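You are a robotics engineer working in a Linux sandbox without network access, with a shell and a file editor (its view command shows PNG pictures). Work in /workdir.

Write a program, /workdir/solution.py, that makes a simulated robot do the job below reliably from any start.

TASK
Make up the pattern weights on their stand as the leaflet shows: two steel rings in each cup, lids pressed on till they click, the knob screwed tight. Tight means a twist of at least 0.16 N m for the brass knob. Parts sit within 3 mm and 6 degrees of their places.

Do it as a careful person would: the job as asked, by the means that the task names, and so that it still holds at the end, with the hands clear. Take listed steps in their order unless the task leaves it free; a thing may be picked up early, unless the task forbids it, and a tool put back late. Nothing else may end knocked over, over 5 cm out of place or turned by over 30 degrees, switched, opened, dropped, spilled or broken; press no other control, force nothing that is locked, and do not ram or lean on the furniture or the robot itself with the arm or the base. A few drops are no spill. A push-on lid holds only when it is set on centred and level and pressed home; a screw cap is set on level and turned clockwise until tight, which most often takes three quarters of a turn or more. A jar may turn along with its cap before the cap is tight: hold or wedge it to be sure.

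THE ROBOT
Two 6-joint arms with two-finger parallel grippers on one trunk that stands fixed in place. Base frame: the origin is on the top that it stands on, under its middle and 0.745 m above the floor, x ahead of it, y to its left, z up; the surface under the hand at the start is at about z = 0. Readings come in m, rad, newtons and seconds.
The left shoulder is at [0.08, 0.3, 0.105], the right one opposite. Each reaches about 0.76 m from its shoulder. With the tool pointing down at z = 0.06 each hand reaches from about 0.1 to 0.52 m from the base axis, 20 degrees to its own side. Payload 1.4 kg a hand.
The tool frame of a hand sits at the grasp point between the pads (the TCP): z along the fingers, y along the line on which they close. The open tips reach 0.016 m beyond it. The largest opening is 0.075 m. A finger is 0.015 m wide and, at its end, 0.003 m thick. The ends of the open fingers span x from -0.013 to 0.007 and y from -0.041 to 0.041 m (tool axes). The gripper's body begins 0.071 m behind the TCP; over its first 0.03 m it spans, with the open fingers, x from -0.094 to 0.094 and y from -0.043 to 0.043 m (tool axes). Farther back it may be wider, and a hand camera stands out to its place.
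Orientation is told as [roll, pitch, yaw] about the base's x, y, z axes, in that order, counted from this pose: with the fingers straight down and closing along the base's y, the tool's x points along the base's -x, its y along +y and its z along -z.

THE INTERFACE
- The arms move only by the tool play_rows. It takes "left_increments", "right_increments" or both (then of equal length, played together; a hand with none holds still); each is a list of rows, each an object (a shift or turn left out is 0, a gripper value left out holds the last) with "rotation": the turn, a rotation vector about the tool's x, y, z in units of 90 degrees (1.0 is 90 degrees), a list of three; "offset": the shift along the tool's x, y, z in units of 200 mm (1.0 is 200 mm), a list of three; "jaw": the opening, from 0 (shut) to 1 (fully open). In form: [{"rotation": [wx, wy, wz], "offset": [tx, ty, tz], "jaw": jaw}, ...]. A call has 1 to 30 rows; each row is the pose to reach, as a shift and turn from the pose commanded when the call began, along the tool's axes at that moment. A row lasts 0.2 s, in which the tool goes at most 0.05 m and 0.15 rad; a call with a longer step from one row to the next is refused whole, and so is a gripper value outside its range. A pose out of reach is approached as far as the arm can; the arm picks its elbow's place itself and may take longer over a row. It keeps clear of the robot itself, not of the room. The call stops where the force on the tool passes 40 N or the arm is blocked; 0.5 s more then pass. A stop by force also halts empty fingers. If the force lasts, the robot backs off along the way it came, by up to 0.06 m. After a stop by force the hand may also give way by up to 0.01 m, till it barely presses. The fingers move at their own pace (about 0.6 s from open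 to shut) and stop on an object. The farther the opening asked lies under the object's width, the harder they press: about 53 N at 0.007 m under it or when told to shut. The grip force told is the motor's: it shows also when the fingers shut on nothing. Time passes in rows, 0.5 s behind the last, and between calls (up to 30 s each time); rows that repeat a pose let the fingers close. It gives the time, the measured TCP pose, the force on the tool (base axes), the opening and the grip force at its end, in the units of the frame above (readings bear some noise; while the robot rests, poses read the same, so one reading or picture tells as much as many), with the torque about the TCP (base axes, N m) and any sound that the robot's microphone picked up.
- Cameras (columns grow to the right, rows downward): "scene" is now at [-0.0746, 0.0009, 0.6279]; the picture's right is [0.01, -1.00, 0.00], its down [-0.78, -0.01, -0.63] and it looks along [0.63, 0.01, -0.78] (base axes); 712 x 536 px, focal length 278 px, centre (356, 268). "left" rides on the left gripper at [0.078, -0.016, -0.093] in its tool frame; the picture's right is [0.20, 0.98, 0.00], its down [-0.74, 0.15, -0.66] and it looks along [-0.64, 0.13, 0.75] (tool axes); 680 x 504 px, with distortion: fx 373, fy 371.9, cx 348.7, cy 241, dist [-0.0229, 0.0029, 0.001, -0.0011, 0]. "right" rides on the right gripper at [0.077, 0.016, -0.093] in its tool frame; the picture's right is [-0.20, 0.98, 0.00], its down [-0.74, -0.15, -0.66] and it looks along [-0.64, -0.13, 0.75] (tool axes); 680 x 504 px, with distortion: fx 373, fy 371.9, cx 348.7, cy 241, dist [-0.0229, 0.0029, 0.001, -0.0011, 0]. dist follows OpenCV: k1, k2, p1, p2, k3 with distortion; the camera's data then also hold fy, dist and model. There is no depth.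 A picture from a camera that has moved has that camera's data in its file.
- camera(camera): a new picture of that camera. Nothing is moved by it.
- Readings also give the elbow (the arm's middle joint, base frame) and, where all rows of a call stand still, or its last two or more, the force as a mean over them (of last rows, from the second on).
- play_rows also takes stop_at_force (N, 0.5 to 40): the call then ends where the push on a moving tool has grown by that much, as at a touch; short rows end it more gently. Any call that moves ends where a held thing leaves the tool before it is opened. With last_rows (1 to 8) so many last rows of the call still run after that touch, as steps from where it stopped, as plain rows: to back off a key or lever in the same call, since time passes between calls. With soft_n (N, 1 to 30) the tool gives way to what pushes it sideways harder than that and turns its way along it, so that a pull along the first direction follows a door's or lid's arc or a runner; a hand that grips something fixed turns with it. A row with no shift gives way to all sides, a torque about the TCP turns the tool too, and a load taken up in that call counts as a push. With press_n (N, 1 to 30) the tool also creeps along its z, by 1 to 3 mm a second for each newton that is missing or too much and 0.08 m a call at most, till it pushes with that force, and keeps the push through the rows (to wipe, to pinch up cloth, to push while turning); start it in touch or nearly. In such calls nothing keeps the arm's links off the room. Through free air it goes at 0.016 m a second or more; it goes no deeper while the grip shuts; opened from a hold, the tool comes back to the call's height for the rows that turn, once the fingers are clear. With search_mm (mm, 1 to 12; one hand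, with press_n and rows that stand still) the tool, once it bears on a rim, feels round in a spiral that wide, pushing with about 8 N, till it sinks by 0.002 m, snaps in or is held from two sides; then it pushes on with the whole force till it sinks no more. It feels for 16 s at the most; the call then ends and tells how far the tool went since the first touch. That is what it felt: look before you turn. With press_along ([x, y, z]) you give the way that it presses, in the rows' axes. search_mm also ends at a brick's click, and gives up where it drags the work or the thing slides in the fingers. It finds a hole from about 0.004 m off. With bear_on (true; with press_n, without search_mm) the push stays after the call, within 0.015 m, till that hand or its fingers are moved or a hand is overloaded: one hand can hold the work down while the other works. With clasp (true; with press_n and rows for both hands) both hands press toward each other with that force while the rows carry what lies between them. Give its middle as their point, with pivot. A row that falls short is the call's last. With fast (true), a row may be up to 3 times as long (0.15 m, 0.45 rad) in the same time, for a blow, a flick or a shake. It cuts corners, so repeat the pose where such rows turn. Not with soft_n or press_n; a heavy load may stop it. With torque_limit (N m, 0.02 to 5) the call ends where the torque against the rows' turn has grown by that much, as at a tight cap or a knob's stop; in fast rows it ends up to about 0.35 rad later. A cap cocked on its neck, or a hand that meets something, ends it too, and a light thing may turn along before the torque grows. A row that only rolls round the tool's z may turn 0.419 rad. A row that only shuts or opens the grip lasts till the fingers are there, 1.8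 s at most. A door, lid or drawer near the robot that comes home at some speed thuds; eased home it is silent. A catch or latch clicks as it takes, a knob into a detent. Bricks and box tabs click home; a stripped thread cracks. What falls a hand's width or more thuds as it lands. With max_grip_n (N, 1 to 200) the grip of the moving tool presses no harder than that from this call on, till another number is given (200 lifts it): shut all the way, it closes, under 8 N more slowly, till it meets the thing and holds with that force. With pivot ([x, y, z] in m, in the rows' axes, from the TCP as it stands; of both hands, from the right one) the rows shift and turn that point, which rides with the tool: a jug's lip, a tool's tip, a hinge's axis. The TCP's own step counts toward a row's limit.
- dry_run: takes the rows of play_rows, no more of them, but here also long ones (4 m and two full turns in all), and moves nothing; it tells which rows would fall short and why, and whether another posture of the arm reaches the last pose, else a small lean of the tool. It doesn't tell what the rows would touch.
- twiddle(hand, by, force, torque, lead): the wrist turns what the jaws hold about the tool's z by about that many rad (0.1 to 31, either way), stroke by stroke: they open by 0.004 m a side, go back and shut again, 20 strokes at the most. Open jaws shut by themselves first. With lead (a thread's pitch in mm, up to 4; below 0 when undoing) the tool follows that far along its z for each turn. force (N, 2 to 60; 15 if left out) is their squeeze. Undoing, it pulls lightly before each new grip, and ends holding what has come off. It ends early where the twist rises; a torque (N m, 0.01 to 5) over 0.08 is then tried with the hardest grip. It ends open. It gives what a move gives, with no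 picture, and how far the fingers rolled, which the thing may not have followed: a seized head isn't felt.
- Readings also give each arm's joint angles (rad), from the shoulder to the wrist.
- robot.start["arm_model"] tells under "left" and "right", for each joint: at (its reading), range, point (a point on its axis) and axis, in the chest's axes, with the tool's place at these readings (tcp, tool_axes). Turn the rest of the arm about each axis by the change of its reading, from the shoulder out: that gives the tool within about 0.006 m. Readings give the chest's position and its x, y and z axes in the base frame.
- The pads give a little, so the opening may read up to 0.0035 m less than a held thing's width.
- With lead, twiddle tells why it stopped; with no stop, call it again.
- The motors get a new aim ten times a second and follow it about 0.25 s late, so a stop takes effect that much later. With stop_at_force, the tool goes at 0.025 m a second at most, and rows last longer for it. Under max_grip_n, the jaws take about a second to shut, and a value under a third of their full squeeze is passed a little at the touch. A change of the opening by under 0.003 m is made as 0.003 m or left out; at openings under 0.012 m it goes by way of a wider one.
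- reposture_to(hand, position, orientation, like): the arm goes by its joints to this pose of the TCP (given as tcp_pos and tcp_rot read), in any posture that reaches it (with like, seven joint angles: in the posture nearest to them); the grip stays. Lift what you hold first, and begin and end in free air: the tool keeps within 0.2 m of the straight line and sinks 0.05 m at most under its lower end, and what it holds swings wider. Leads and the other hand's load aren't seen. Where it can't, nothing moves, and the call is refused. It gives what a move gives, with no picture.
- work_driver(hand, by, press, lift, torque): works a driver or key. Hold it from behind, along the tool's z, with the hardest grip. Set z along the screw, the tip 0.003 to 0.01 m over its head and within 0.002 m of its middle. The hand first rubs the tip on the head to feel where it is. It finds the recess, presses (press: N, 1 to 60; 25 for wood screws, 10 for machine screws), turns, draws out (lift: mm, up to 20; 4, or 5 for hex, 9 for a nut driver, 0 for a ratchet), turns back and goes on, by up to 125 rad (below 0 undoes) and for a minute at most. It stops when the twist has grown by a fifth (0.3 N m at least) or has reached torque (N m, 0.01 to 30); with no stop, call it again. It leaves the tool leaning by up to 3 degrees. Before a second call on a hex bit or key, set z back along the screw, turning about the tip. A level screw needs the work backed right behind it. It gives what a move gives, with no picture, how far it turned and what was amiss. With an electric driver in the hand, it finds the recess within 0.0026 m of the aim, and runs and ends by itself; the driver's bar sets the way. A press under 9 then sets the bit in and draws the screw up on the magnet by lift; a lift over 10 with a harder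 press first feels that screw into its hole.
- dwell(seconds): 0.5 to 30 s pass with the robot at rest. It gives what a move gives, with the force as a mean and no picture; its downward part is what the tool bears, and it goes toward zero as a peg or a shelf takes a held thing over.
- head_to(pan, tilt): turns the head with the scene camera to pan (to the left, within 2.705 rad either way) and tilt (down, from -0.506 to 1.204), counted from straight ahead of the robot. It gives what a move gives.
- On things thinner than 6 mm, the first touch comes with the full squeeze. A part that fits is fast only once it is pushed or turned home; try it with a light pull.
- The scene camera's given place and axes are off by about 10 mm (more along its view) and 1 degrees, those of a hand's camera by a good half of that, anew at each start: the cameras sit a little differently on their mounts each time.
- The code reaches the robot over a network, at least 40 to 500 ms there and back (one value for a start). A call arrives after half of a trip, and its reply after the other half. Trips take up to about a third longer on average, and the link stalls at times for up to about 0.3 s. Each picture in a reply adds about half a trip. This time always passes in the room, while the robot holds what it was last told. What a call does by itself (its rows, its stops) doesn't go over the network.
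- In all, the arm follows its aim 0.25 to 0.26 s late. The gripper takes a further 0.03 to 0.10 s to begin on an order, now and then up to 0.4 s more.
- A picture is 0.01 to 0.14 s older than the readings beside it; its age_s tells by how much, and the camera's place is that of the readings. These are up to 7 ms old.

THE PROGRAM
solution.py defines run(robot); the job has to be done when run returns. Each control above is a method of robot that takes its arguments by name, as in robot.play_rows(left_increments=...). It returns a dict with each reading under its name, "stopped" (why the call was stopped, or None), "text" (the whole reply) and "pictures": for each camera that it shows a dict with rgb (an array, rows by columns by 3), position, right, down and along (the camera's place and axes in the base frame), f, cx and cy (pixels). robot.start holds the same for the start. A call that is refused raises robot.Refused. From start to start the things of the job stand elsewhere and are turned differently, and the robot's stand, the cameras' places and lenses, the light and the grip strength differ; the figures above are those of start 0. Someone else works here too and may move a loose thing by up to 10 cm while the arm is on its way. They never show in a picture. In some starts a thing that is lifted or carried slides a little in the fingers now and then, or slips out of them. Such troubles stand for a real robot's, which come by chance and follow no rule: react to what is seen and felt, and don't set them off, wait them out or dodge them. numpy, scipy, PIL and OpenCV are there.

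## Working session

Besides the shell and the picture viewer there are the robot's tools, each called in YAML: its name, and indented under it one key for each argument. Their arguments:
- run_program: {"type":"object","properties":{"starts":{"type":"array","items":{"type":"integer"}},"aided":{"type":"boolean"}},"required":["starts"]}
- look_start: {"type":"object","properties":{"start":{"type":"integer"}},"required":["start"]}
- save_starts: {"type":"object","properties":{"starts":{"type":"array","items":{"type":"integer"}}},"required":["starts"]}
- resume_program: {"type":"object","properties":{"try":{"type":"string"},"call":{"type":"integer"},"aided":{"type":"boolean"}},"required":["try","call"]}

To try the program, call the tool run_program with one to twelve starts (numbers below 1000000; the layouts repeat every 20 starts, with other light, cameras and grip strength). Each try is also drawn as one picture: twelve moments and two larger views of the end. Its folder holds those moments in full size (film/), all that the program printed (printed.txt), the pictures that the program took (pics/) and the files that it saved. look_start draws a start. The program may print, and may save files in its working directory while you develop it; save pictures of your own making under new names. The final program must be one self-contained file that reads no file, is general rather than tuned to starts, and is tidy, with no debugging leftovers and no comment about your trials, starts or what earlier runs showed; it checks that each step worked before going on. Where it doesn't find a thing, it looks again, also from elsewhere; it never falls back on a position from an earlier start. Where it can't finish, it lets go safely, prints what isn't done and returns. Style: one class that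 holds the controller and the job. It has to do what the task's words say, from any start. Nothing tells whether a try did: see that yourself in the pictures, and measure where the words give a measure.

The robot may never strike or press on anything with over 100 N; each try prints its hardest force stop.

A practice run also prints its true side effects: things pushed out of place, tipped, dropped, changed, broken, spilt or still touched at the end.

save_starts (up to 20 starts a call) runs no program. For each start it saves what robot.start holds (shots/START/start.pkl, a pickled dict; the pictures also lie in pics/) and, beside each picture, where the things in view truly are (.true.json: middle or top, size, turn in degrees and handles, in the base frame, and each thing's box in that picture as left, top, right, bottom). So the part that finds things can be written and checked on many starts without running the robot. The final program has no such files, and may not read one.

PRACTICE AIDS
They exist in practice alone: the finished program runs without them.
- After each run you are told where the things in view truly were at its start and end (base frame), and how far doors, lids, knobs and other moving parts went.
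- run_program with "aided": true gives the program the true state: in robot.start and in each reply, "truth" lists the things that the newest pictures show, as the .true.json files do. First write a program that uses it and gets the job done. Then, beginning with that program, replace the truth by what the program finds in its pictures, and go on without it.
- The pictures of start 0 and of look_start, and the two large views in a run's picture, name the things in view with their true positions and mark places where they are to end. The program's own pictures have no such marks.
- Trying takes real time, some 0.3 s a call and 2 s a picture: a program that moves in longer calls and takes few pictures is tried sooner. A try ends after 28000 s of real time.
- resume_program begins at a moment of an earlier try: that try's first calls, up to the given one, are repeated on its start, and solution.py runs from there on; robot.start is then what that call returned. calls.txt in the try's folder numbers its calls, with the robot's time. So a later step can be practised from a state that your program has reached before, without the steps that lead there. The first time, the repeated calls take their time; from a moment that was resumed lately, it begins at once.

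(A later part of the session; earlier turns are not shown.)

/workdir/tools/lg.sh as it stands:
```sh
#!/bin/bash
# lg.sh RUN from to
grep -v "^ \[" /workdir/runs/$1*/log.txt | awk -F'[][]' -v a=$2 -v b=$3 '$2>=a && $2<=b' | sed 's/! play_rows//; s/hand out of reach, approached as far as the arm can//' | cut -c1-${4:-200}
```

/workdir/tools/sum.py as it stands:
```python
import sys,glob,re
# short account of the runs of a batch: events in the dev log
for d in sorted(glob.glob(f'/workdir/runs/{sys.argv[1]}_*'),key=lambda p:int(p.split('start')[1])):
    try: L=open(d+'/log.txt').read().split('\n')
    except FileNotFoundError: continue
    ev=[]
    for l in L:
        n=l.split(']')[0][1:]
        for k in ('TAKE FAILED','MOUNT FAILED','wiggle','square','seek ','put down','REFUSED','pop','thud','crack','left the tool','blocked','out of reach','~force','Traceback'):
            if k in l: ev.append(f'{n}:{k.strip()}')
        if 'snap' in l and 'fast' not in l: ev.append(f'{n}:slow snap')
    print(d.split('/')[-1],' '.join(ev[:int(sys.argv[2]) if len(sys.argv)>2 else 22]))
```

run_program:
  starts: [150,151,152,153,154,155,156,157,158,159]
  aided: true

```text
start 150: the program ran to its end; ended at 1652 s after 586 calls; force stops 0; side effects: none; picture: runs/065_start150/film.png
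truly, at the start (base frame, m): weight stand middle [0.333, 0.073, 0.083], turned -92.0 degrees; weight cup middle [0.29, 0.289, 0.018], turned -73.0 degrees; steel ring middle [0.296, -0.096, 0.009], turned -101.0 degrees; steel ring middle [0.389, -0.114, 0.009], turned -101.0 degrees; steel ring middle [0.283, -0.167, 0.009], turned -101.0 degrees; steel ring middle [0.376, -0.184, 0.009], turned -101.0 degrees; weight cup middle [0.264, 0.377, 0.018], turned -73.0 degrees; steel ring middle [0.269, -0.237, 0.009], turned -101.0 degrees; steel ring middle [0.363, -0.255, 0.009], turned -101.0 degrees; ring pincushion middle [0.35, -0.323, 0.018], turned -101.0 degrees; weight lid middle [0.36, 0.405, 0.012], turned -73.0 degrees; weight lid middle [0.386, 0.317, 0.012], turned -73.0 degrees; weight lid middle [0.333, 0.494, 0.012], turned -73.0 degrees; brass knob middle [0.257, -0.305, 0.015], turned -101.0 degrees; ring tray middle [0.326, -0.208, 0.007], turned -101.0 degrees; cup tray middle [0.312, 0.391, 0.007], turned -73.0 degrees
truly, at the end (base frame, m): weight stand middle [0.333, 0.073, 0.083], turned -92.0 degrees; weight cup middle [0.333, 0.074, 0.037], turned -91.0 degrees; weight cup middle [0.333, 0.074, 0.072], turned 149.0 degrees; weight cup middle [0.333, 0.073, 0.106], turned 148.0 degrees; ring pincushion middle [0.333, 0.073, 0.14], turned -43.0 degrees; weight lid middle [0.333, 0.074, 0.052], turned -151.0 degrees; weight lid middle [0.333, 0.074, 0.086], turned -151.0 degrees; weight lid middle [0.333, 0.073, 0.121], turned -152.0 degrees; brass knob middle [0.333, 0.073, 0.165], turned -9.0 degrees; cup tray middle [0.312, 0.391, 0.007], turned -73.0 degrees; ring tray middle [0.326, -0.208, 0.007], turned -101.0 degrees

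start 151: the program ran to its end; ended at 1509 s after 593 calls; force stops 0; side effects: none; picture: runs/065_start151/film.png
truly, at the start (base frame, m): weight stand middle [0.351, -0.041, 0.083], turned -90.0 degrees; weight cup middle [0.309, 0.153, 0.018], turned -78.0 degrees; steel ring middle [0.29, -0.207, 0.009], turned -87.0 degrees; steel ring middle [0.385, -0.202, 0.009], turned -87.0 degrees; weight cup middle [0.272, 0.333, 0.018], turned -78.0 degrees; steel ring middle [0.293, -0.278, 0.009], turned -87.0 degrees; steel ring middle [0.388, -0.274, 0.009], turned -87.0 degrees; weight cup middle [0.29, 0.243, 0.018], turned -78.0 degrees; steel ring middle [0.297, -0.35, 0.009], turned -87.0 degrees; steel ring middle [0.392, -0.346, 0.009], turned -87.0 degrees; ring pincushion middle [0.395, -0.415, 0.018], turned -87.0 degrees; weight lid middle [0.388, 0.264, 0.012], turned -78.0 degrees; weight lid middle [0.407, 0.173, 0.012], turned -78.0 degrees; weight lid middle [0.369, 0.354, 0.012], turned -78.0 degrees; brass knob middle [0.3, -0.419, 0.015], turned -87.0 degrees; ring tray middle [0.345, -0.309, 0.007], turned -87.0 degrees
truly, at the end (base frame, m): weight stand middle [0.351, -0.041, 0.083], turned -90.0 degrees; weight cup middle [0.351, -0.04, 0.037], turned -150.0 degrees; weight cup middle [0.351, -0.04, 0.072], turned -90.0 degrees; weight cup middle [0.351, -0.04, 0.106], turned -150.0 degrees; ring pincushion middle [0.352, -0.041, 0.14], turned -27.0 degrees; weight lid middle [0.351, -0.04, 0.052], turned -150.0 degrees; weight lid middle [0.351, -0.04, 0.086], turned -150.0 degrees; weight lid middle [0.351, -0.04, 0.121], turned -150.0 degrees; brass knob middle [0.351, -0.041, 0.165], turned -20.0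 degrees; ring tray middle [0.345, -0.309, 0.007], turned -87.0 degrees; cup tray middle [0.339, 0.253, 0.007], turned -78.0 degrees

start 152: the program ran to its end; ended at 1691 s after 608 calls; force stops 0; side effects: none; picture: runs/065_start152/film.png
truly, at the start (base frame, m): weight stand middle [0.338, 0.108, 0.083], turned -90.0 degrees; weight cup middle [0.322, 0.354, 0.018], turned -98.0 degrees; steel ring middle [0.281, -0.051, 0.009], turned -90.0 degrees; steel ring middle [0.376, -0.052, 0.009], turned -90.0 degrees; steel ring middle [0.281, -0.123, 0.009], turned -90.0 degrees; steel ring middle [0.376, -0.124, 0.009], turned -90.0 degrees; weight cup middle [0.335, 0.445, 0.018], turned -98.0 degrees; steel ring middle [0.28, -0.195, 0.009], turned -90.0 degrees; steel ring middle [0.375, -0.196, 0.009], turned -90.0 degrees; ring pincushion middle [0.375, -0.265, 0.018], turned -90.0 degrees; weight lid middle [0.434, 0.431, 0.012], turned -98.0 degrees; weight lid middle [0.421, 0.34, 0.012], turned -98.0 degrees; weight lid middle [0.447, 0.522, 0.012], turned -98.0 degrees; brass knob middle [0.28, -0.264, 0.015], turned -90.0 degrees; cup tray middle [0.384, 0.438, 0.007], turned -98.0 degrees; ring tray middle [0.331, -0.157, 0.007], turned -90.0 degrees
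truly, at the end (base frame, m): weight stand middle [0.338, 0.108, 0.083], turned -90.0 degrees; weight cup middle [0.338, 0.109, 0.037], turned -150.0 degrees; weight cup middle [0.338, 0.108, 0.072], turned 150.0 degrees; weight cup middle [0.338, 0.108, 0.108], turned 150.0 degrees; ring pincushion middle [0.338, 0.108, 0.142], turned -19.0 degrees; weight lid middle [0.338, 0.109, 0.052], turned 150.0 degrees; weight lid middle [0.338, 0.108, 0.087], turned -150.0 degrees; weight lid middle [0.338, 0.108, 0.122], turned 150.0 degrees; brass knob middle [0.338, 0.108, 0.165], turned 21.0 degrees; cup tray middle [0.384, 0.438, 0.007], turned -98.0 degrees; ring tray middle [0.331, -0.157, 0.007], turned -90.0 degrees

start 153: the program ran to its end; ended at 1702 s after 578 calls; force stops 0; side effects: none; picture: runs/065_start153/film.png
truly, at the start (base frame, m): weight stand middle [0.341, 0.146, 0.083], turned -94.0 degrees; weight cup middle [0.302, 0.33, 0.018], turned -93.0 degrees; steel ring middle [0.32, -0.053, 0.009], turned -101.0 degrees; steel ring middle [0.414, -0.071, 0.009], turned -101.0 degrees; steel ring middle [0.307, -0.124, 0.009], turned -101.0 degrees; steel ring middle [0.4, -0.142, 0.009], turned -101.0 degrees; weight cup middle [0.307, 0.422, 0.018], turned -93.0 degrees; steel ring middle [0.293, -0.195, 0.009], turned -101.0 degrees; steel ring middle [0.387, -0.212, 0.009], turned -101.0 degrees; ring pincushion middle [0.374, -0.28, 0.018], turned -101.0 degrees; weight lid middle [0.407, 0.417, 0.012], turned -93.0 degrees; weight lid middle [0.402, 0.325, 0.012], turned -93.0 degrees; weight lid middle [0.411, 0.509, 0.012], turned -93.0 degrees; brass knob middle [0.281, -0.262, 0.015], turned -101.0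 degrees; cup tray middle [0.357, 0.419, 0.007], turned -93.0 degrees; ring tray middle [0.35, -0.166, 0.007], turned -101.0 degrees
truly, at the end (base frame, m): weight stand middle [0.341, 0.146, 0.083], turned -94.0 degrees; weight cup middle [0.342, 0.146, 0.037], turned -153.0 degrees; weight cup middle [0.342, 0.147, 0.072], turned -154.0 degrees; weight cup middle [0.342, 0.146, 0.106], turned -154.0 degrees; ring pincushion middle [0.342, 0.146, 0.14], turned -44.0 degrees; weight lid middle [0.342, 0.146, 0.052], turned -153.0 degrees; weight lid middle [0.342, 0.147, 0.086], turned -94.0 degrees; weight lid middle [0.342, 0.146, 0.121], turned -154.0 degrees; brass knob middle [0.341, 0.146, 0.165], turned -24.0 degrees; cup tray middle [0.357, 0.419, 0.007], turned -93.0 degrees; ring tray middle [0.35, -0.165, 0.007], turned -101.0 degrees

start 154: the program ran to its end; ended at 1601 s after 614 calls; force stops 0; side effects: none; picture: runs/065_start154/film.png
truly, at the start (base frame, m): weight stand middle [0.328, -0.024, 0.083], turned -74.0 degrees; weight cup middle [0.258, 0.169, 0.018], turned -93.0 degrees; steel ring middle [0.274, -0.22, 0.009], turned -94.0 degrees; steel ring middle [0.369, -0.226, 0.009], turned -94.0 degrees; weight cup middle [0.266, 0.353, 0.018], turned -93.0 degrees; steel ring middle [0.27, -0.292, 0.009], turned -94.0 degrees; steel ring middle [0.365, -0.298, 0.009], turned -94.0 degrees; weight cup middle [0.262, 0.261, 0.018], turned -93.0 degrees; steel ring middle [0.265, -0.364, 0.009], turned -94.0 degrees; steel ring middle [0.36, -0.37, 0.009], turned -94.0 degrees; ring pincushion middle [0.356, -0.438, 0.018], turned -94.0 degrees; weight lid middle [0.362, 0.256, 0.012], turned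 -93.0 degrees; weight lid middle [0.358, 0.164, 0.012], turned -93.0 degrees; weight lid middle [0.366, 0.348, 0.012], turned -93.0 degrees; ring tray middle [0.318, -0.328, 0.007], turned -94.0 degrees; cup tray middle [0.312, 0.258, 0.007], turned -93.0 degrees
truly, at the end (base frame, m): weight stand middle [0.328, -0.024, 0.083], turned -74.0 degrees; weight cup middle [0.327, -0.024, 0.037], turned -135.0 degrees; weight cup middle [0.327, -0.024, 0.072], turned 166.0 degrees; weight cup middle [0.327, -0.024, 0.106], turned -74.0 degrees; ring pincushion middle [0.328, -0.024, 0.14], turned -23.0 degrees; weight lid middle [0.327, -0.024, 0.052], turned -135.0 degrees; weight lid middle [0.327, -0.024, 0.086], turned -134.0 degrees; weight lid middle [0.327, -0.024, 0.121], turned -134.0 degrees; brass knob middle [0.328, -0.024, 0.165], turned 6.0 degrees; ring tray middle [0.318, -0.328, 0.007], turned -94.0 degrees; cup tray middle [0.312, 0.258, 0.007], turned -93.0 degrees

start 155: the program ran to its end; ended at 1749 s after 620 calls; force stops 0; side effects: none; picture: runs/065_start155/film.png
truly, at the start (base frame, m): weight stand middle [0.378, 0.081, 0.083], turned -93.0 degrees; weight cup middle [0.298, 0.271, 0.018], turned -91.0 degrees; steel ring middle [0.272, -0.144, 0.009], turned -71.0 degrees; steel ring middle [0.362, -0.113, 0.009], turned -71.0 degrees; weight cup middle [0.302, 0.455, 0.018], turned -91.0 degrees; steel ring middle [0.295, -0.212, 0.009], turned -71.0 degrees; steel ring middle [0.385, -0.182, 0.009], turned -71.0 degrees; weight cup middle [0.3, 0.363, 0.018], turned -91.0 degrees; steel ring middle [0.319, -0.281, 0.009], turned -71.0 degrees; steel ring middle [0.409, -0.25, 0.009],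 turned -71.0 degrees; ring pincushion middle [0.431, -0.315, 0.018], turned -71.0 degrees; weight lid middle [0.4, 0.362, 0.012], turned -91.0 degrees; weight lid middle [0.398, 0.27, 0.012], turned -91.0 degrees; weight lid middle [0.402, 0.454, 0.012], turned -91.0 degrees; brass knob middle [0.341, -0.346, 0.015], turned -71.0 degrees; cup tray middle [0.35, 0.363, 0.007], turned -91.0 degrees
truly, at the end (base frame, m): weight stand middle [0.378, 0.081, 0.083], turned -93.0 degrees; weight cup middle [0.378, 0.081, 0.037], turned -93.0 degrees; weight cup middle [0.378, 0.081, 0.072], turned 147.0 degrees; weight cup middle [0.378, 0.081, 0.106], turned -153.0 degrees; ring pincushion middle [0.378, 0.081, 0.14], turned -3.0 degrees; weight lid middle [0.378, 0.081, 0.052], turned -153.0 degrees; weight lid middle [0.378, 0.081, 0.086], turned -153.0 degrees; weight lid middle [0.378, 0.081, 0.121], turned -153.0 degrees; brass knob middle [0.378, 0.081, 0.165], turned -12.0 degrees; cup tray middle [0.35, 0.363, 0.007], turned -91.0 degrees; ring tray middle [0.353, -0.227, 0.007], turned -71.0 degrees

start 156: the program ran to its end; ended at 1543 s after 596 calls; force stops 0; side effects: none; picture: runs/065_start156/film.png
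truly, at the start (base frame, m): weight stand middle [0.392, -0.048, 0.083], turned -92.0 degrees; weight cup middle [0.277, 0.17, 0.018], turned -107.0 degrees; steel ring middle [0.321, -0.227, 0.009], turned -97.0 degrees; steel ring middle [0.416, -0.239, 0.009], turned -97.0 degrees; weight cup middle [0.331, 0.345, 0.018], turned -107.0 degrees; steel ring middle [0.313, -0.299, 0.009], turned -97.0 degrees; steel ring middle [0.407, -0.31, 0.009], turned -97.0 degrees; weight cup middle [0.304, 0.257, 0.018], turned -107.0 degrees; steel ring middle [0.304, -0.37, 0.009], turned -97.0 degrees; steel ring middle [0.398, -0.382, 0.009], turned -97.0 degrees; ring pincushion middle [0.39, -0.45, 0.018], turned -97.0 degrees; weight lid middle [0.4, 0.228, 0.012], turned -107.0 degrees; weight lid middle [0.373, 0.14, 0.012], turned -107.0 degrees; weight lid middle [0.427, 0.316, 0.012], turned -107.0 degrees; brass knob middle [0.295, -0.439, 0.015], turned -97.0 degrees; cup tray middle [0.352, 0.243, 0.007], turned -107.0 degrees
truly, at the end (base frame, m): weight stand middle [0.392, -0.048, 0.083], turned -92.0 degrees; weight cup middle [0.392, -0.048, 0.037], turned -152.0 degrees; weight cup middle [0.393, -0.048, 0.072], turned -153.0 degrees; weight cup middle [0.392, -0.048, 0.106], turned 148.0 degrees; ring pincushion middle [0.393, -0.049, 0.14], turned -36.0 degrees; weight lid middle [0.392, -0.048, 0.052], turned -152.0 degrees; weight lid middle [0.393, -0.048, 0.086], turned -153.0 degrees; weight lid middle [0.392, -0.048, 0.121], turned -152.0 degrees; brass knob middle [0.392, -0.048, 0.165], turned -30.0 degrees; ring tray middle [0.358, -0.338, 0.007], turned -97.0 degrees; cup tray middle [0.352, 0.243, 0.007], turned -107.0 degrees

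start 157: the program ran to its end; ended at 1673 s after 621 calls; force stops 0; side effects: none; picture: runs/065_start157/film.png
truly, at the start (base frame, m): weight stand middle [0.338, 0.038, 0.083], turned -100.0 degrees; weight cup middle [0.267, 0.246, 0.018], turned -81.0 degrees; steel ring middle [0.271, -0.152, 0.009], turned -97.0 degrees; steel ring middle [0.366, -0.164, 0.009], turned -97.0 degrees; steel ring middle [0.263, -0.224, 0.009], turned -97.0 degrees; steel ring middle [0.357, -0.235, 0.009], turned -97.0 degrees; weight cup middle [0.252, 0.337, 0.018], turned -81.0 degrees; steel ring middle [0.254, -0.295, 0.009], turned -97.0 degrees; steel ring middle [0.348, -0.307, 0.009], turned -97.0 degrees; ring pincushion middle [0.34, -0.375, 0.018], turned -97.0 degrees; weight lid middle [0.35, 0.353, 0.012], turned -81.0 degrees; weight lid middle [0.366, 0.262, 0.012], turned -81.0 degrees; weight lid middle [0.335, 0.444, 0.012], turned -81.0 degrees; brass knob middle [0.246, -0.364, 0.015], turned -97.0 degrees; cup tray middle [0.301, 0.345, 0.007], turned -81.0 degrees; ring tray middle [0.308, -0.263, 0.007], turned -97.0 degrees
truly, at the end (base frame, m): weight stand middle [0.337, 0.038, 0.083], turned -100.0 degrees; weight cup middle [0.337, 0.038, 0.037], turned 141.0 degrees; weight cup middle [0.338, 0.038, 0.072], turned 140.0 degrees; weight cup middle [0.337, 0.037, 0.106], turned 140.0 degrees; ring pincushion middle [0.337, 0.037, 0.14], turned -30.0 degrees; weight lid middle [0.337, 0.038, 0.052], turned -159.0 degrees; weight lid middle [0.338, 0.038, 0.086], turned -160.0 degrees; weight lid middle [0.337, 0.037, 0.121], turned -160.0 degrees; brass knob middle [0.337, 0.038, 0.165], turned 13.0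 degrees; cup tray middle [0.301, 0.345, 0.007], turned -81.0 degrees; ring tray middle [0.309, -0.263, 0.007], turned -97.0 degrees

start 158: the program ran to its end; ended at 1570 s after 598 calls; force stops 0; side effects: none; picture: runs/065_start158/film.png
truly, at the start (base frame, m): weight stand middle [0.389, 0.074, 0.083], turned -53.0 degrees; weight cup middle [0.279, 0.291, 0.018], turned -97.0 degrees; steel ring middle [0.286, -0.142, 0.009], turned -83.0 degrees; steel ring middle [0.38, -0.13, 0.009], turned -83.0 degrees; weight cup middle [0.3, 0.474, 0.018], turned -97.0 degrees; steel ring middle [0.295, -0.214, 0.009], turned -83.0 degrees; steel ring middle [0.389, -0.201, 0.009], turned -83.0 degrees; weight cup middle [0.29, 0.382, 0.018], turned -97.0 degrees; steel ring middle [0.304, -0.285, 0.009], turned -83.0 degrees; steel ring middle [0.399, -0.273, 0.009], turned -83.0 degrees; ring pincushion middle [0.407, -0.341, 0.018], turned -83.0 degrees; weight lid middle [0.389, 0.371, 0.012], turned -97.0 degrees; weight lid middle [0.378, 0.279, 0.012], turned -97.0 degrees; weight lid middle [0.399, 0.462, 0.012], turned -97.0 degrees; brass knob middle [0.313, -0.353, 0.015], turned -83.0 degrees; ring tray middle [0.349, -0.24, 0.007], turned -83.0 degrees
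truly, at the end (base frame, m): weight stand middle [0.389, 0.074, 0.083], turned -53.0 degrees; weight cup middle [0.389, 0.074, 0.037], turned -173.0 degrees; weight cup middle [0.389, 0.074, 0.072], turned -173.0 degrees; weight cup middle [0.389, 0.074, 0.106], turned -113.0 degrees; ring pincushion middle [0.39, 0.075, 0.14], turned -26.0 degrees; weight lid middle [0.389, 0.074, 0.052], turned -173.0 degrees; weight lid middle [0.389, 0.074, 0.086], turned -113.0 degrees; weight lid middle [0.389, 0.074, 0.121], turned -173.0 degrees; brass knob middle [0.389, 0.074, 0.165], turned -23.0 degrees; cup tray middle [0.339, 0.376, 0.007], turned -97.0 degrees; ring tray middle [0.349, -0.24, 0.007], turned -83.0 degrees

start 159: the program ran to its end; ended at 1544 s after 577 calls; force stops 0; side effects: none; picture: runs/065_start159/film.png
truly, at the start (base frame, m): weight stand middle [0.383, -0.03, 0.083], turned -113.0 degrees; weight cup middle [0.324, 0.202, 0.018], turned -91.0 degrees; steel ring middle [0.294, -0.205, 0.009], turned -90.0 degrees; steel ring middle [0.389, -0.205, 0.009], turned -90.0 degrees; weight cup middle [0.326, 0.386, 0.018], turned -91.0 degrees; steel ring middle [0.294, -0.277, 0.009], turned -90.0 degrees; steel ring middle [0.389, -0.277, 0.009], turned -90.0 degrees; weight cup middle [0.325, 0.294, 0.018], turned -91.0 degrees; steel ring middle [0.295, -0.349, 0.009], turned -90.0 degrees; steel ring middle [0.39, -0.349, 0.009], turned -90.0 degrees; ring pincushion middle [0.39, -0.418, 0.018], turned -90.0 degrees; weight lid middle [0.425, 0.293, 0.012], turned -91.0 degrees; weight lid middle [0.424, 0.201, 0.012], turned -91.0 degrees; weight lid middle [0.426, 0.385, 0.012], turned -91.0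 degrees; brass knob middle [0.295, -0.418, 0.015], turned -90.0 degrees; cup tray middle [0.375, 0.293, 0.007], turned -91.0 degrees
truly, at the end (base frame, m): weight stand middle [0.383, -0.03, 0.083], turned -113.0 degrees; weight cup middle [0.383, -0.03, 0.037], turned -113.0 degrees; weight cup middle [0.382, -0.03, 0.072], turned -113.0 degrees; weight cup middle [0.383, -0.03, 0.106], turned -113.0 degrees; ring pincushion middle [0.383, -0.031, 0.14], turned -35.0 degrees; weight lid middle [0.383, -0.03, 0.052], turned -112.0 degrees; weight lid middle [0.382, -0.03, 0.086], turned -113.0 degrees; weight lid middle [0.383, -0.03, 0.121], turned -112.0 degrees; brass knob middle [0.383, -0.03, 0.165], turned -34.0 degrees; ring tray middle [0.345, -0.31, 0.007], turned -90.0 degrees; cup tray middle [0.375, 0.293, 0.007], turned -91.0 degrees
```

```bash
cd /workdir; python3 tools/sum.py 065 | cut -c1-220; cat runs/065_*/printed.txt | head; grep -E "seek|FAILED|Traceback|REFUSED|left the tool|wiggle|put down" runs/065_*/log.txt | cut -c6-170
```

```text
065_start150 
065_start151 50:TAKE FAILED 54:seek 179:wiggle
065_start152 72:wiggle 315:slow snap 500:left the tool 500:TAKE FAILED 505:seek
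065_start153 161:wiggle
065_start154 47:seek 292:TAKE FAILED 296:seek
065_start155 359:wiggle
065_start156 418:TAKE FAILED 422:seek
065_start157 46:seek 87:TAKE FAILED 91:seek 141:left the tool 141:TAKE FAILED 145:seek
065_start158 347:wiggle
065_start159 65:wiggle 494:MOUNT FAILED
065_start151/log.txt:[50]    TAKE FAILED 0.0699
065_start151/log.txt:[54]    seek white cup [311.1 154.1   5. ] 23 [320. 166.  16.] [308.  24.  16.] [406.  24.  16.]
065_start151/log.txt:[179]    wiggle -9.97532527863257
065_start152/log.txt:[72]    wiggle -11.453037720975223
065_start152/log.txt:[500]   ! play_rows {} stopped in row 6 (right hand): the held thing left the tool; the commanded pose is now the measured one []
065_start152/log.txt:[500]    TAKE FAILED 0.0129
065_start152/log.txt:[505]    seek knob [ 276.2 -266.8    7.1] 1 [ 276. -268.   16.]
065_start153/log.txt:[161]    wiggle -12.75318478073642
065_start154/log.txt:[47]    seek white cup [370. 368.  16.] 27 [494. 190.  16.] [258. 174.  16.] [142. 420.  16.]
065_start154/log.txt:[292]    TAKE FAILED 0.07
065_start154/log.txt:[296]    seek wooden lid [356.1 165.3   5.3] 1 [356. 254.  16.]
065_start155/log.txt:[359]    wiggle -16.10488262533924
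065_start156/log.txt:[418]    TAKE FAILED 0.0701
065_start156/log.txt:[422]    seek purple lid [427.7 317.6   5. ] 1 [364. 316.  16.]
065_start157/log.txt:[46]    seek white cup [372. 408.  16.] 30 [302. 236.  16.] [156. 370.  16.] [490. 216.  16.]
065_start157/log.txt:[87]    TAKE FAILED 0.0589
065_start157/log.txt:[91]    seek ring [ 266.3 -157.3    5. ] 32 [ 328. -184.   16.] [298. -44.  16.] [394. -62.  16.]
065_start157/log.txt:[141]   ! play_rows {} stopped in row 6 (right hand): the held thing left the tool; the commanded pose is now the measured one []
065_start157/log.txt:[141]    TAKE FAILED 0.0077
065_start157/log.txt:[145]    seek ring [ 352.  -238.2    6.1] 29 [ 368. -254.   16.] [ 514. -168.   16.] [394. -62.  16.]
065_start158/log.txt:[347]    wiggle -13.786251033912734
065_start159/log.txt:[65]    wiggle -14.351276676111413
065_start159/log.txt:[494]    MOUNT FAILED 0.6969110058785619 0.0263 [('stand', 383, -30, 83, -113.0, 0), ('ring', 384, -30, 32, -64.0, 0), ('cup', 383, -30, 37, -11
```

```bash
cd /workdir; tools/lg.sh 065_start151 46 70 190 | grep -v "  map"; echo; tools/lg.sh 065_start157 83 105 190; echo; tools/lg.sh 065_start159 486 510 190; echo;  tools/lg.sh 065_start154 40 56 190
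```

```text
[47] checkpoint calibrated 105.7
[47]    fetch white cup left [311.1 154.1   5. ] 0.85 -49
[50]   hover white cup q 0.17 [17.4 16.2 -1.5] blend [13.6 15.6  1.5]
[50]    TAKE FAILED 0.0699
[54]    seek white cup [311.1 154.1   5. ] 23 [320. 166.  16.] [308.  24.  16.] [406.  24.  16.]
[57]  parts purple cup:0.99 white cup:0.98 wooden cup:0.93 purple lid:0.99 wooden lid:0.92 white lid:0.98
[60]  parts purple cup:1.00 purple lid:1.00 white lid:0.97 white cup:0.85 wooden lid:0.98
[62]    fetch white cup left [329.5 177.1   5.5] 0.85 11
[65]   hover white cup q 0.99 [ 1.5  0.3 -0.5] blend [0.8 0.  0.2]
[69]   settle 3 [ 0.3 -0.7  0.2]
[70]   hover white cup q 0.83 [-0.1 -0.3  0.1] blend [ 0.1 -0.2  0. ]
[70]   placed [330.4 177.    5.7] minus true [2.4 0. ]

[87]   hover ring q 0.10 [ 9.9 12.  -1.5] blend [4.5 8.2 3.3]
[87]    TAKE FAILED 0.0589
[91]    seek ring [ 266.3 -157.3    5. ] 32 [ 328. -184.   16.] [298. -44.  16.] [394. -62.  16.]
[94]  parts ring:0.96 ring:0.91 ring:0.92 ring:0.92 ring:0.74
[96]  parts ring:0.91 ring:0.96 ring:0.92 ring:0.76 ring:0.91 pincushion:0.93 ring:0.78 knob:0.77
[98]    fetch ring right [ 311.5 -170.     3.9] 0.7 27
[101]   hover ring q 0.81 [-0.3 -0.2  0.4] blend [ 0. -0.  0.]
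[105]   settle 3 [ 0.6 -0.4 -0.7]

[488]   settle 3 [-0.7 -0.8 -2. ]
[489]   lower True lag [ 0.7 -0.1  8.5] tip z 171.1 [0.2, 1.0, 1.4]
[491]    set h 40.2 tip [  1.3  -2.  171.2] hh 0.8 Tz 0.01 o 0.0263 s83:-113 c37:-112 c72:-113 c106:-112 p140:-35 k176:-34
[492]    back h 63.7 tip [  4.6   0.1 171.7] hh 1.3 Tz -0.06 o 0.0263 s83:-113 c37:-112 c72:-113 c106:-112 p140:-35 k176:-12
[493]    turned h -0.5 tip [  2.3  -0.2 171.5] hh 1.1 Tz 0.03 o 0.0263 s83:-113 c37:-112 c72:-113 c106:-112 p140:-35 k176:-74
[494]    pulled h 0.1 tip [  0.2   0.9 172.6] hh 2.1 Tz 0.01 o 0.0263 s83:-113 c37:-112 c72:-113 c106:-112 p140:-35 k176:-74
[494]    MOUNT FAILED 0.6969110058785619 0.0263 [('stand', 383, -30, 83, -113.0, 0), ('ring', 384, -30, 32, -64.0, 0), ('cup', 383, -30, 37, -112.0, 0), ('ring', 383, -30, 40, -35.0, 0), ('l
[502]   settle 3 [ 0.1  0.4 -0.9]
[504]   view right q 0.87/39 0.67/42 d [-1.  -2.7 11.2] stand [1.8 1.  0.3] tilt 5.5
[504]   view left q 0.87/15 0.79/107 d [-1.8 -0.  11. ] stand [ 1.3 -1.6  0.6] tilt 5.5
[504]   aim [ 0.1 -1.8 10.4] bias [-0.6  0.1  1.9] in_hand [ 7.5  0.5 21.2] true [('stand', 383, -30, 83, -113.0, 0)] [('knob', 382, -33, 185, -34.0, 2)]
[506]   settle 2 [0.  0.7 0.4]
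[507]   lower True lag [-0.3  0.   3.2] tip z 166.6 [1.9, 0.9, 1.7]
[509]    set h 40.1 tip [ -2.1  -1.5 166.6] hh -4.8 Tz 0.02 o 0.0261 s83:-113 c37:-112 c72:-113 c106:-112 p140:-35 k171:-34
[510]    turned h 0.4 tip [ -2.9   0.4 166.5] hh -4.9 Tz 0.04 o 0.0261 s83:-113 c37:-112 c72:-113 c106:-112 p140:-35 k170:-73

[41] sight right 1 deg [ 0.3 -0.1 -0.2 -1.9  0.5  2.1] mm [-5.6 -4.3  0.7] jit [ 0.  -0.  -0.  -0.3 -0.3 -0.2]
[44] sight right 1 deg [ 0.4  0.2 -0.1 -2.4  0.4  2. ] mm [-7.3 -5.4  2.6] jit [-0.1 -0.  -0.  -0.3  0.3  0.1]
[46]   map wooden cup [262.5 354. ] [-3.5  1. ] 0.5
[46]   map white lid [358.6 257.7] [-3.4  1.7] 0.6
[46]   map purple lid [362.8 349.6] [-3.2  1.6] 0.4
[46]   map purple cup [258.8 262.2] [-3.2  1.2] 0.7
[46]   map wooden lid [354.6 166.3] [-3.4  2.3] 0.9
[46]   map ring [ 268.4 -365.8] [ 3.4 -1.8] -25.1
[46]   map ring [ 370.5 -227.2] [ 1.5 -1.2] -26.0
[46]   map ring [ 362.6 -370.7] [ 2.6 -0.7] -25.8
[46]   map ring [ 272.3 -293.7] [ 2.3 -1.7] -25.1
[46]   map knob [ 264.9 -435.6] [ 3.9 -2.6] -26.3
[46]   map ring [ 366.4 -299.1] [ 1.4 -1.1] -27.8
[46]   map pincushion [ 359.3 -439.8] [ 3.3 -1.8] -28.5
[46]   map ring [ 275.9 -221.7] [ 1.9 -1.7] -26.3
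[46]   map weight stand [328.6 -24.7] [ 0.6 -0.7] 0.4
[46] checkpoint calibrated 101.2
[47]    seek white cup [370. 368.  16.] 27 [494. 190.  16.] [258. 174.  16.] [142. 420.  16.]
[50]  parts 
[53]  parts 
```

```bash
cd /workdir; ls runs/065_start152 | grep -v -E "^o[0-9]|^ck_"; cat tools/sum.py; tools/lg.sh 065_start152 308 322 200; grep -h "touch" runs/065_start152/log.txt
```

```text
calls.txt
film
film.png
log.txt
log2.pkl
pics
printed.txt
solution.py
import sys,glob,re
# short account of the runs of a batch: events in the dev log
for d in sorted(glob.glob(f'/workdir/runs/{sys.argv[1]}_*'),key=lambda p:int(p.split('start')[1])):
    try: L=open(d+'/log.txt').read().split('\n')
    except FileNotFoundError: continue
    ev=[]
    for l in L:
        n=l.split(']')[0][1:]
        for k in ('TAKE FAILED','MOUNT FAILED','wiggle','square','seek ','put down','REFUSED','pop','thud','crack','left the tool','blocked','out of reach','~force','Traceback'):
            if k in l: ev.append(f'{n}:{k.strip()}')
        if 'snap' in l and 'fast' not in l: ev.append(f'{n}:slow snap')
    print(d.split('/')[-1],' '.join(ev[:int(sys.argv[2]) if len(sys.argv)>2 else 22]))
[310]   inspect q 0.85/99 [ 0.3 -0.6  3.1] yaw -1.2 tilt 1.2 [('stand', 338, 108, 83, -90.0, 0)] [('cup', 338, 108, 72, 150.0, 0), ('ring', 338, 108, 75, -73.0, 0), ('lid', 338, 108, 88, -151.0, 0)]
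[310]   press right 0.6 0.9750001916560328
[315]    {} None ['heard: snap']
[317]   settle 3 [-0.6 -0.3 -3.3]
[317]   touch [-0.8 -0.4  8.7] [-0.7, 0.0, 0.2]
[318]   touch [0.7 1.9 3. ] [-0.3, -1.1, 0.0]
[320] checkpoint wooden lid 858.7
[320]    fetch purple cup left [333.7 447.6   5. ] 0.7 51
[179]   touch [-0.6  0.1 12.6] [0.8, -0.3, -0.2]
[180]   touch [ 3.2 -4.4  8.2] [1.1, -0.5, -1.0]
[317]   touch [-0.8 -0.4  8.7] [-0.7, 0.0, 0.2]
[318]   touch [0.7 1.9 3. ] [-0.3, -1.1, 0.0]
[455]   touch [-1.   0.1 11.2] [0.5, 0.0, 0.0]
[456]   touch [2.2 0.5 3.9] [-0.8, -1.7, -1.6]
```

```bash
cd /workdir; for d in runs/05[4-8]_* runs/06[0125]_*; do [ -f $d/log.txt ] && grep -E " tighten " $d/log.txt | tail -1 | grep -o -E "c[0-9]+:-?[0-9]+ p[0-9]+" | sed -E 's/:-?[0-9]+//' ; done | sort | uniq -c; grep -l "slow snap" /dev/null; for b in 060 061 062 065; do python3 tools/sum.py $b 60 | grep -o -E "start[0-9]+|slow snap|pop" | tr '\n' ' '; echo; done
```

```text
     55 c106 p140
      2 c106 p142
      1 c108 p142
start120 start121 start122 start123 start124 start125 start126 start127 start128 start129 
start130 slow snap start131 start132 start133 start134 start135 start136 start137 start138 start139 
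start140 start141 start142 start143 start144 start145 start146 start147 start148 start149 
start150 start151 start152 slow snap start153 start154 start155 start156 start157 start158 start159 
```

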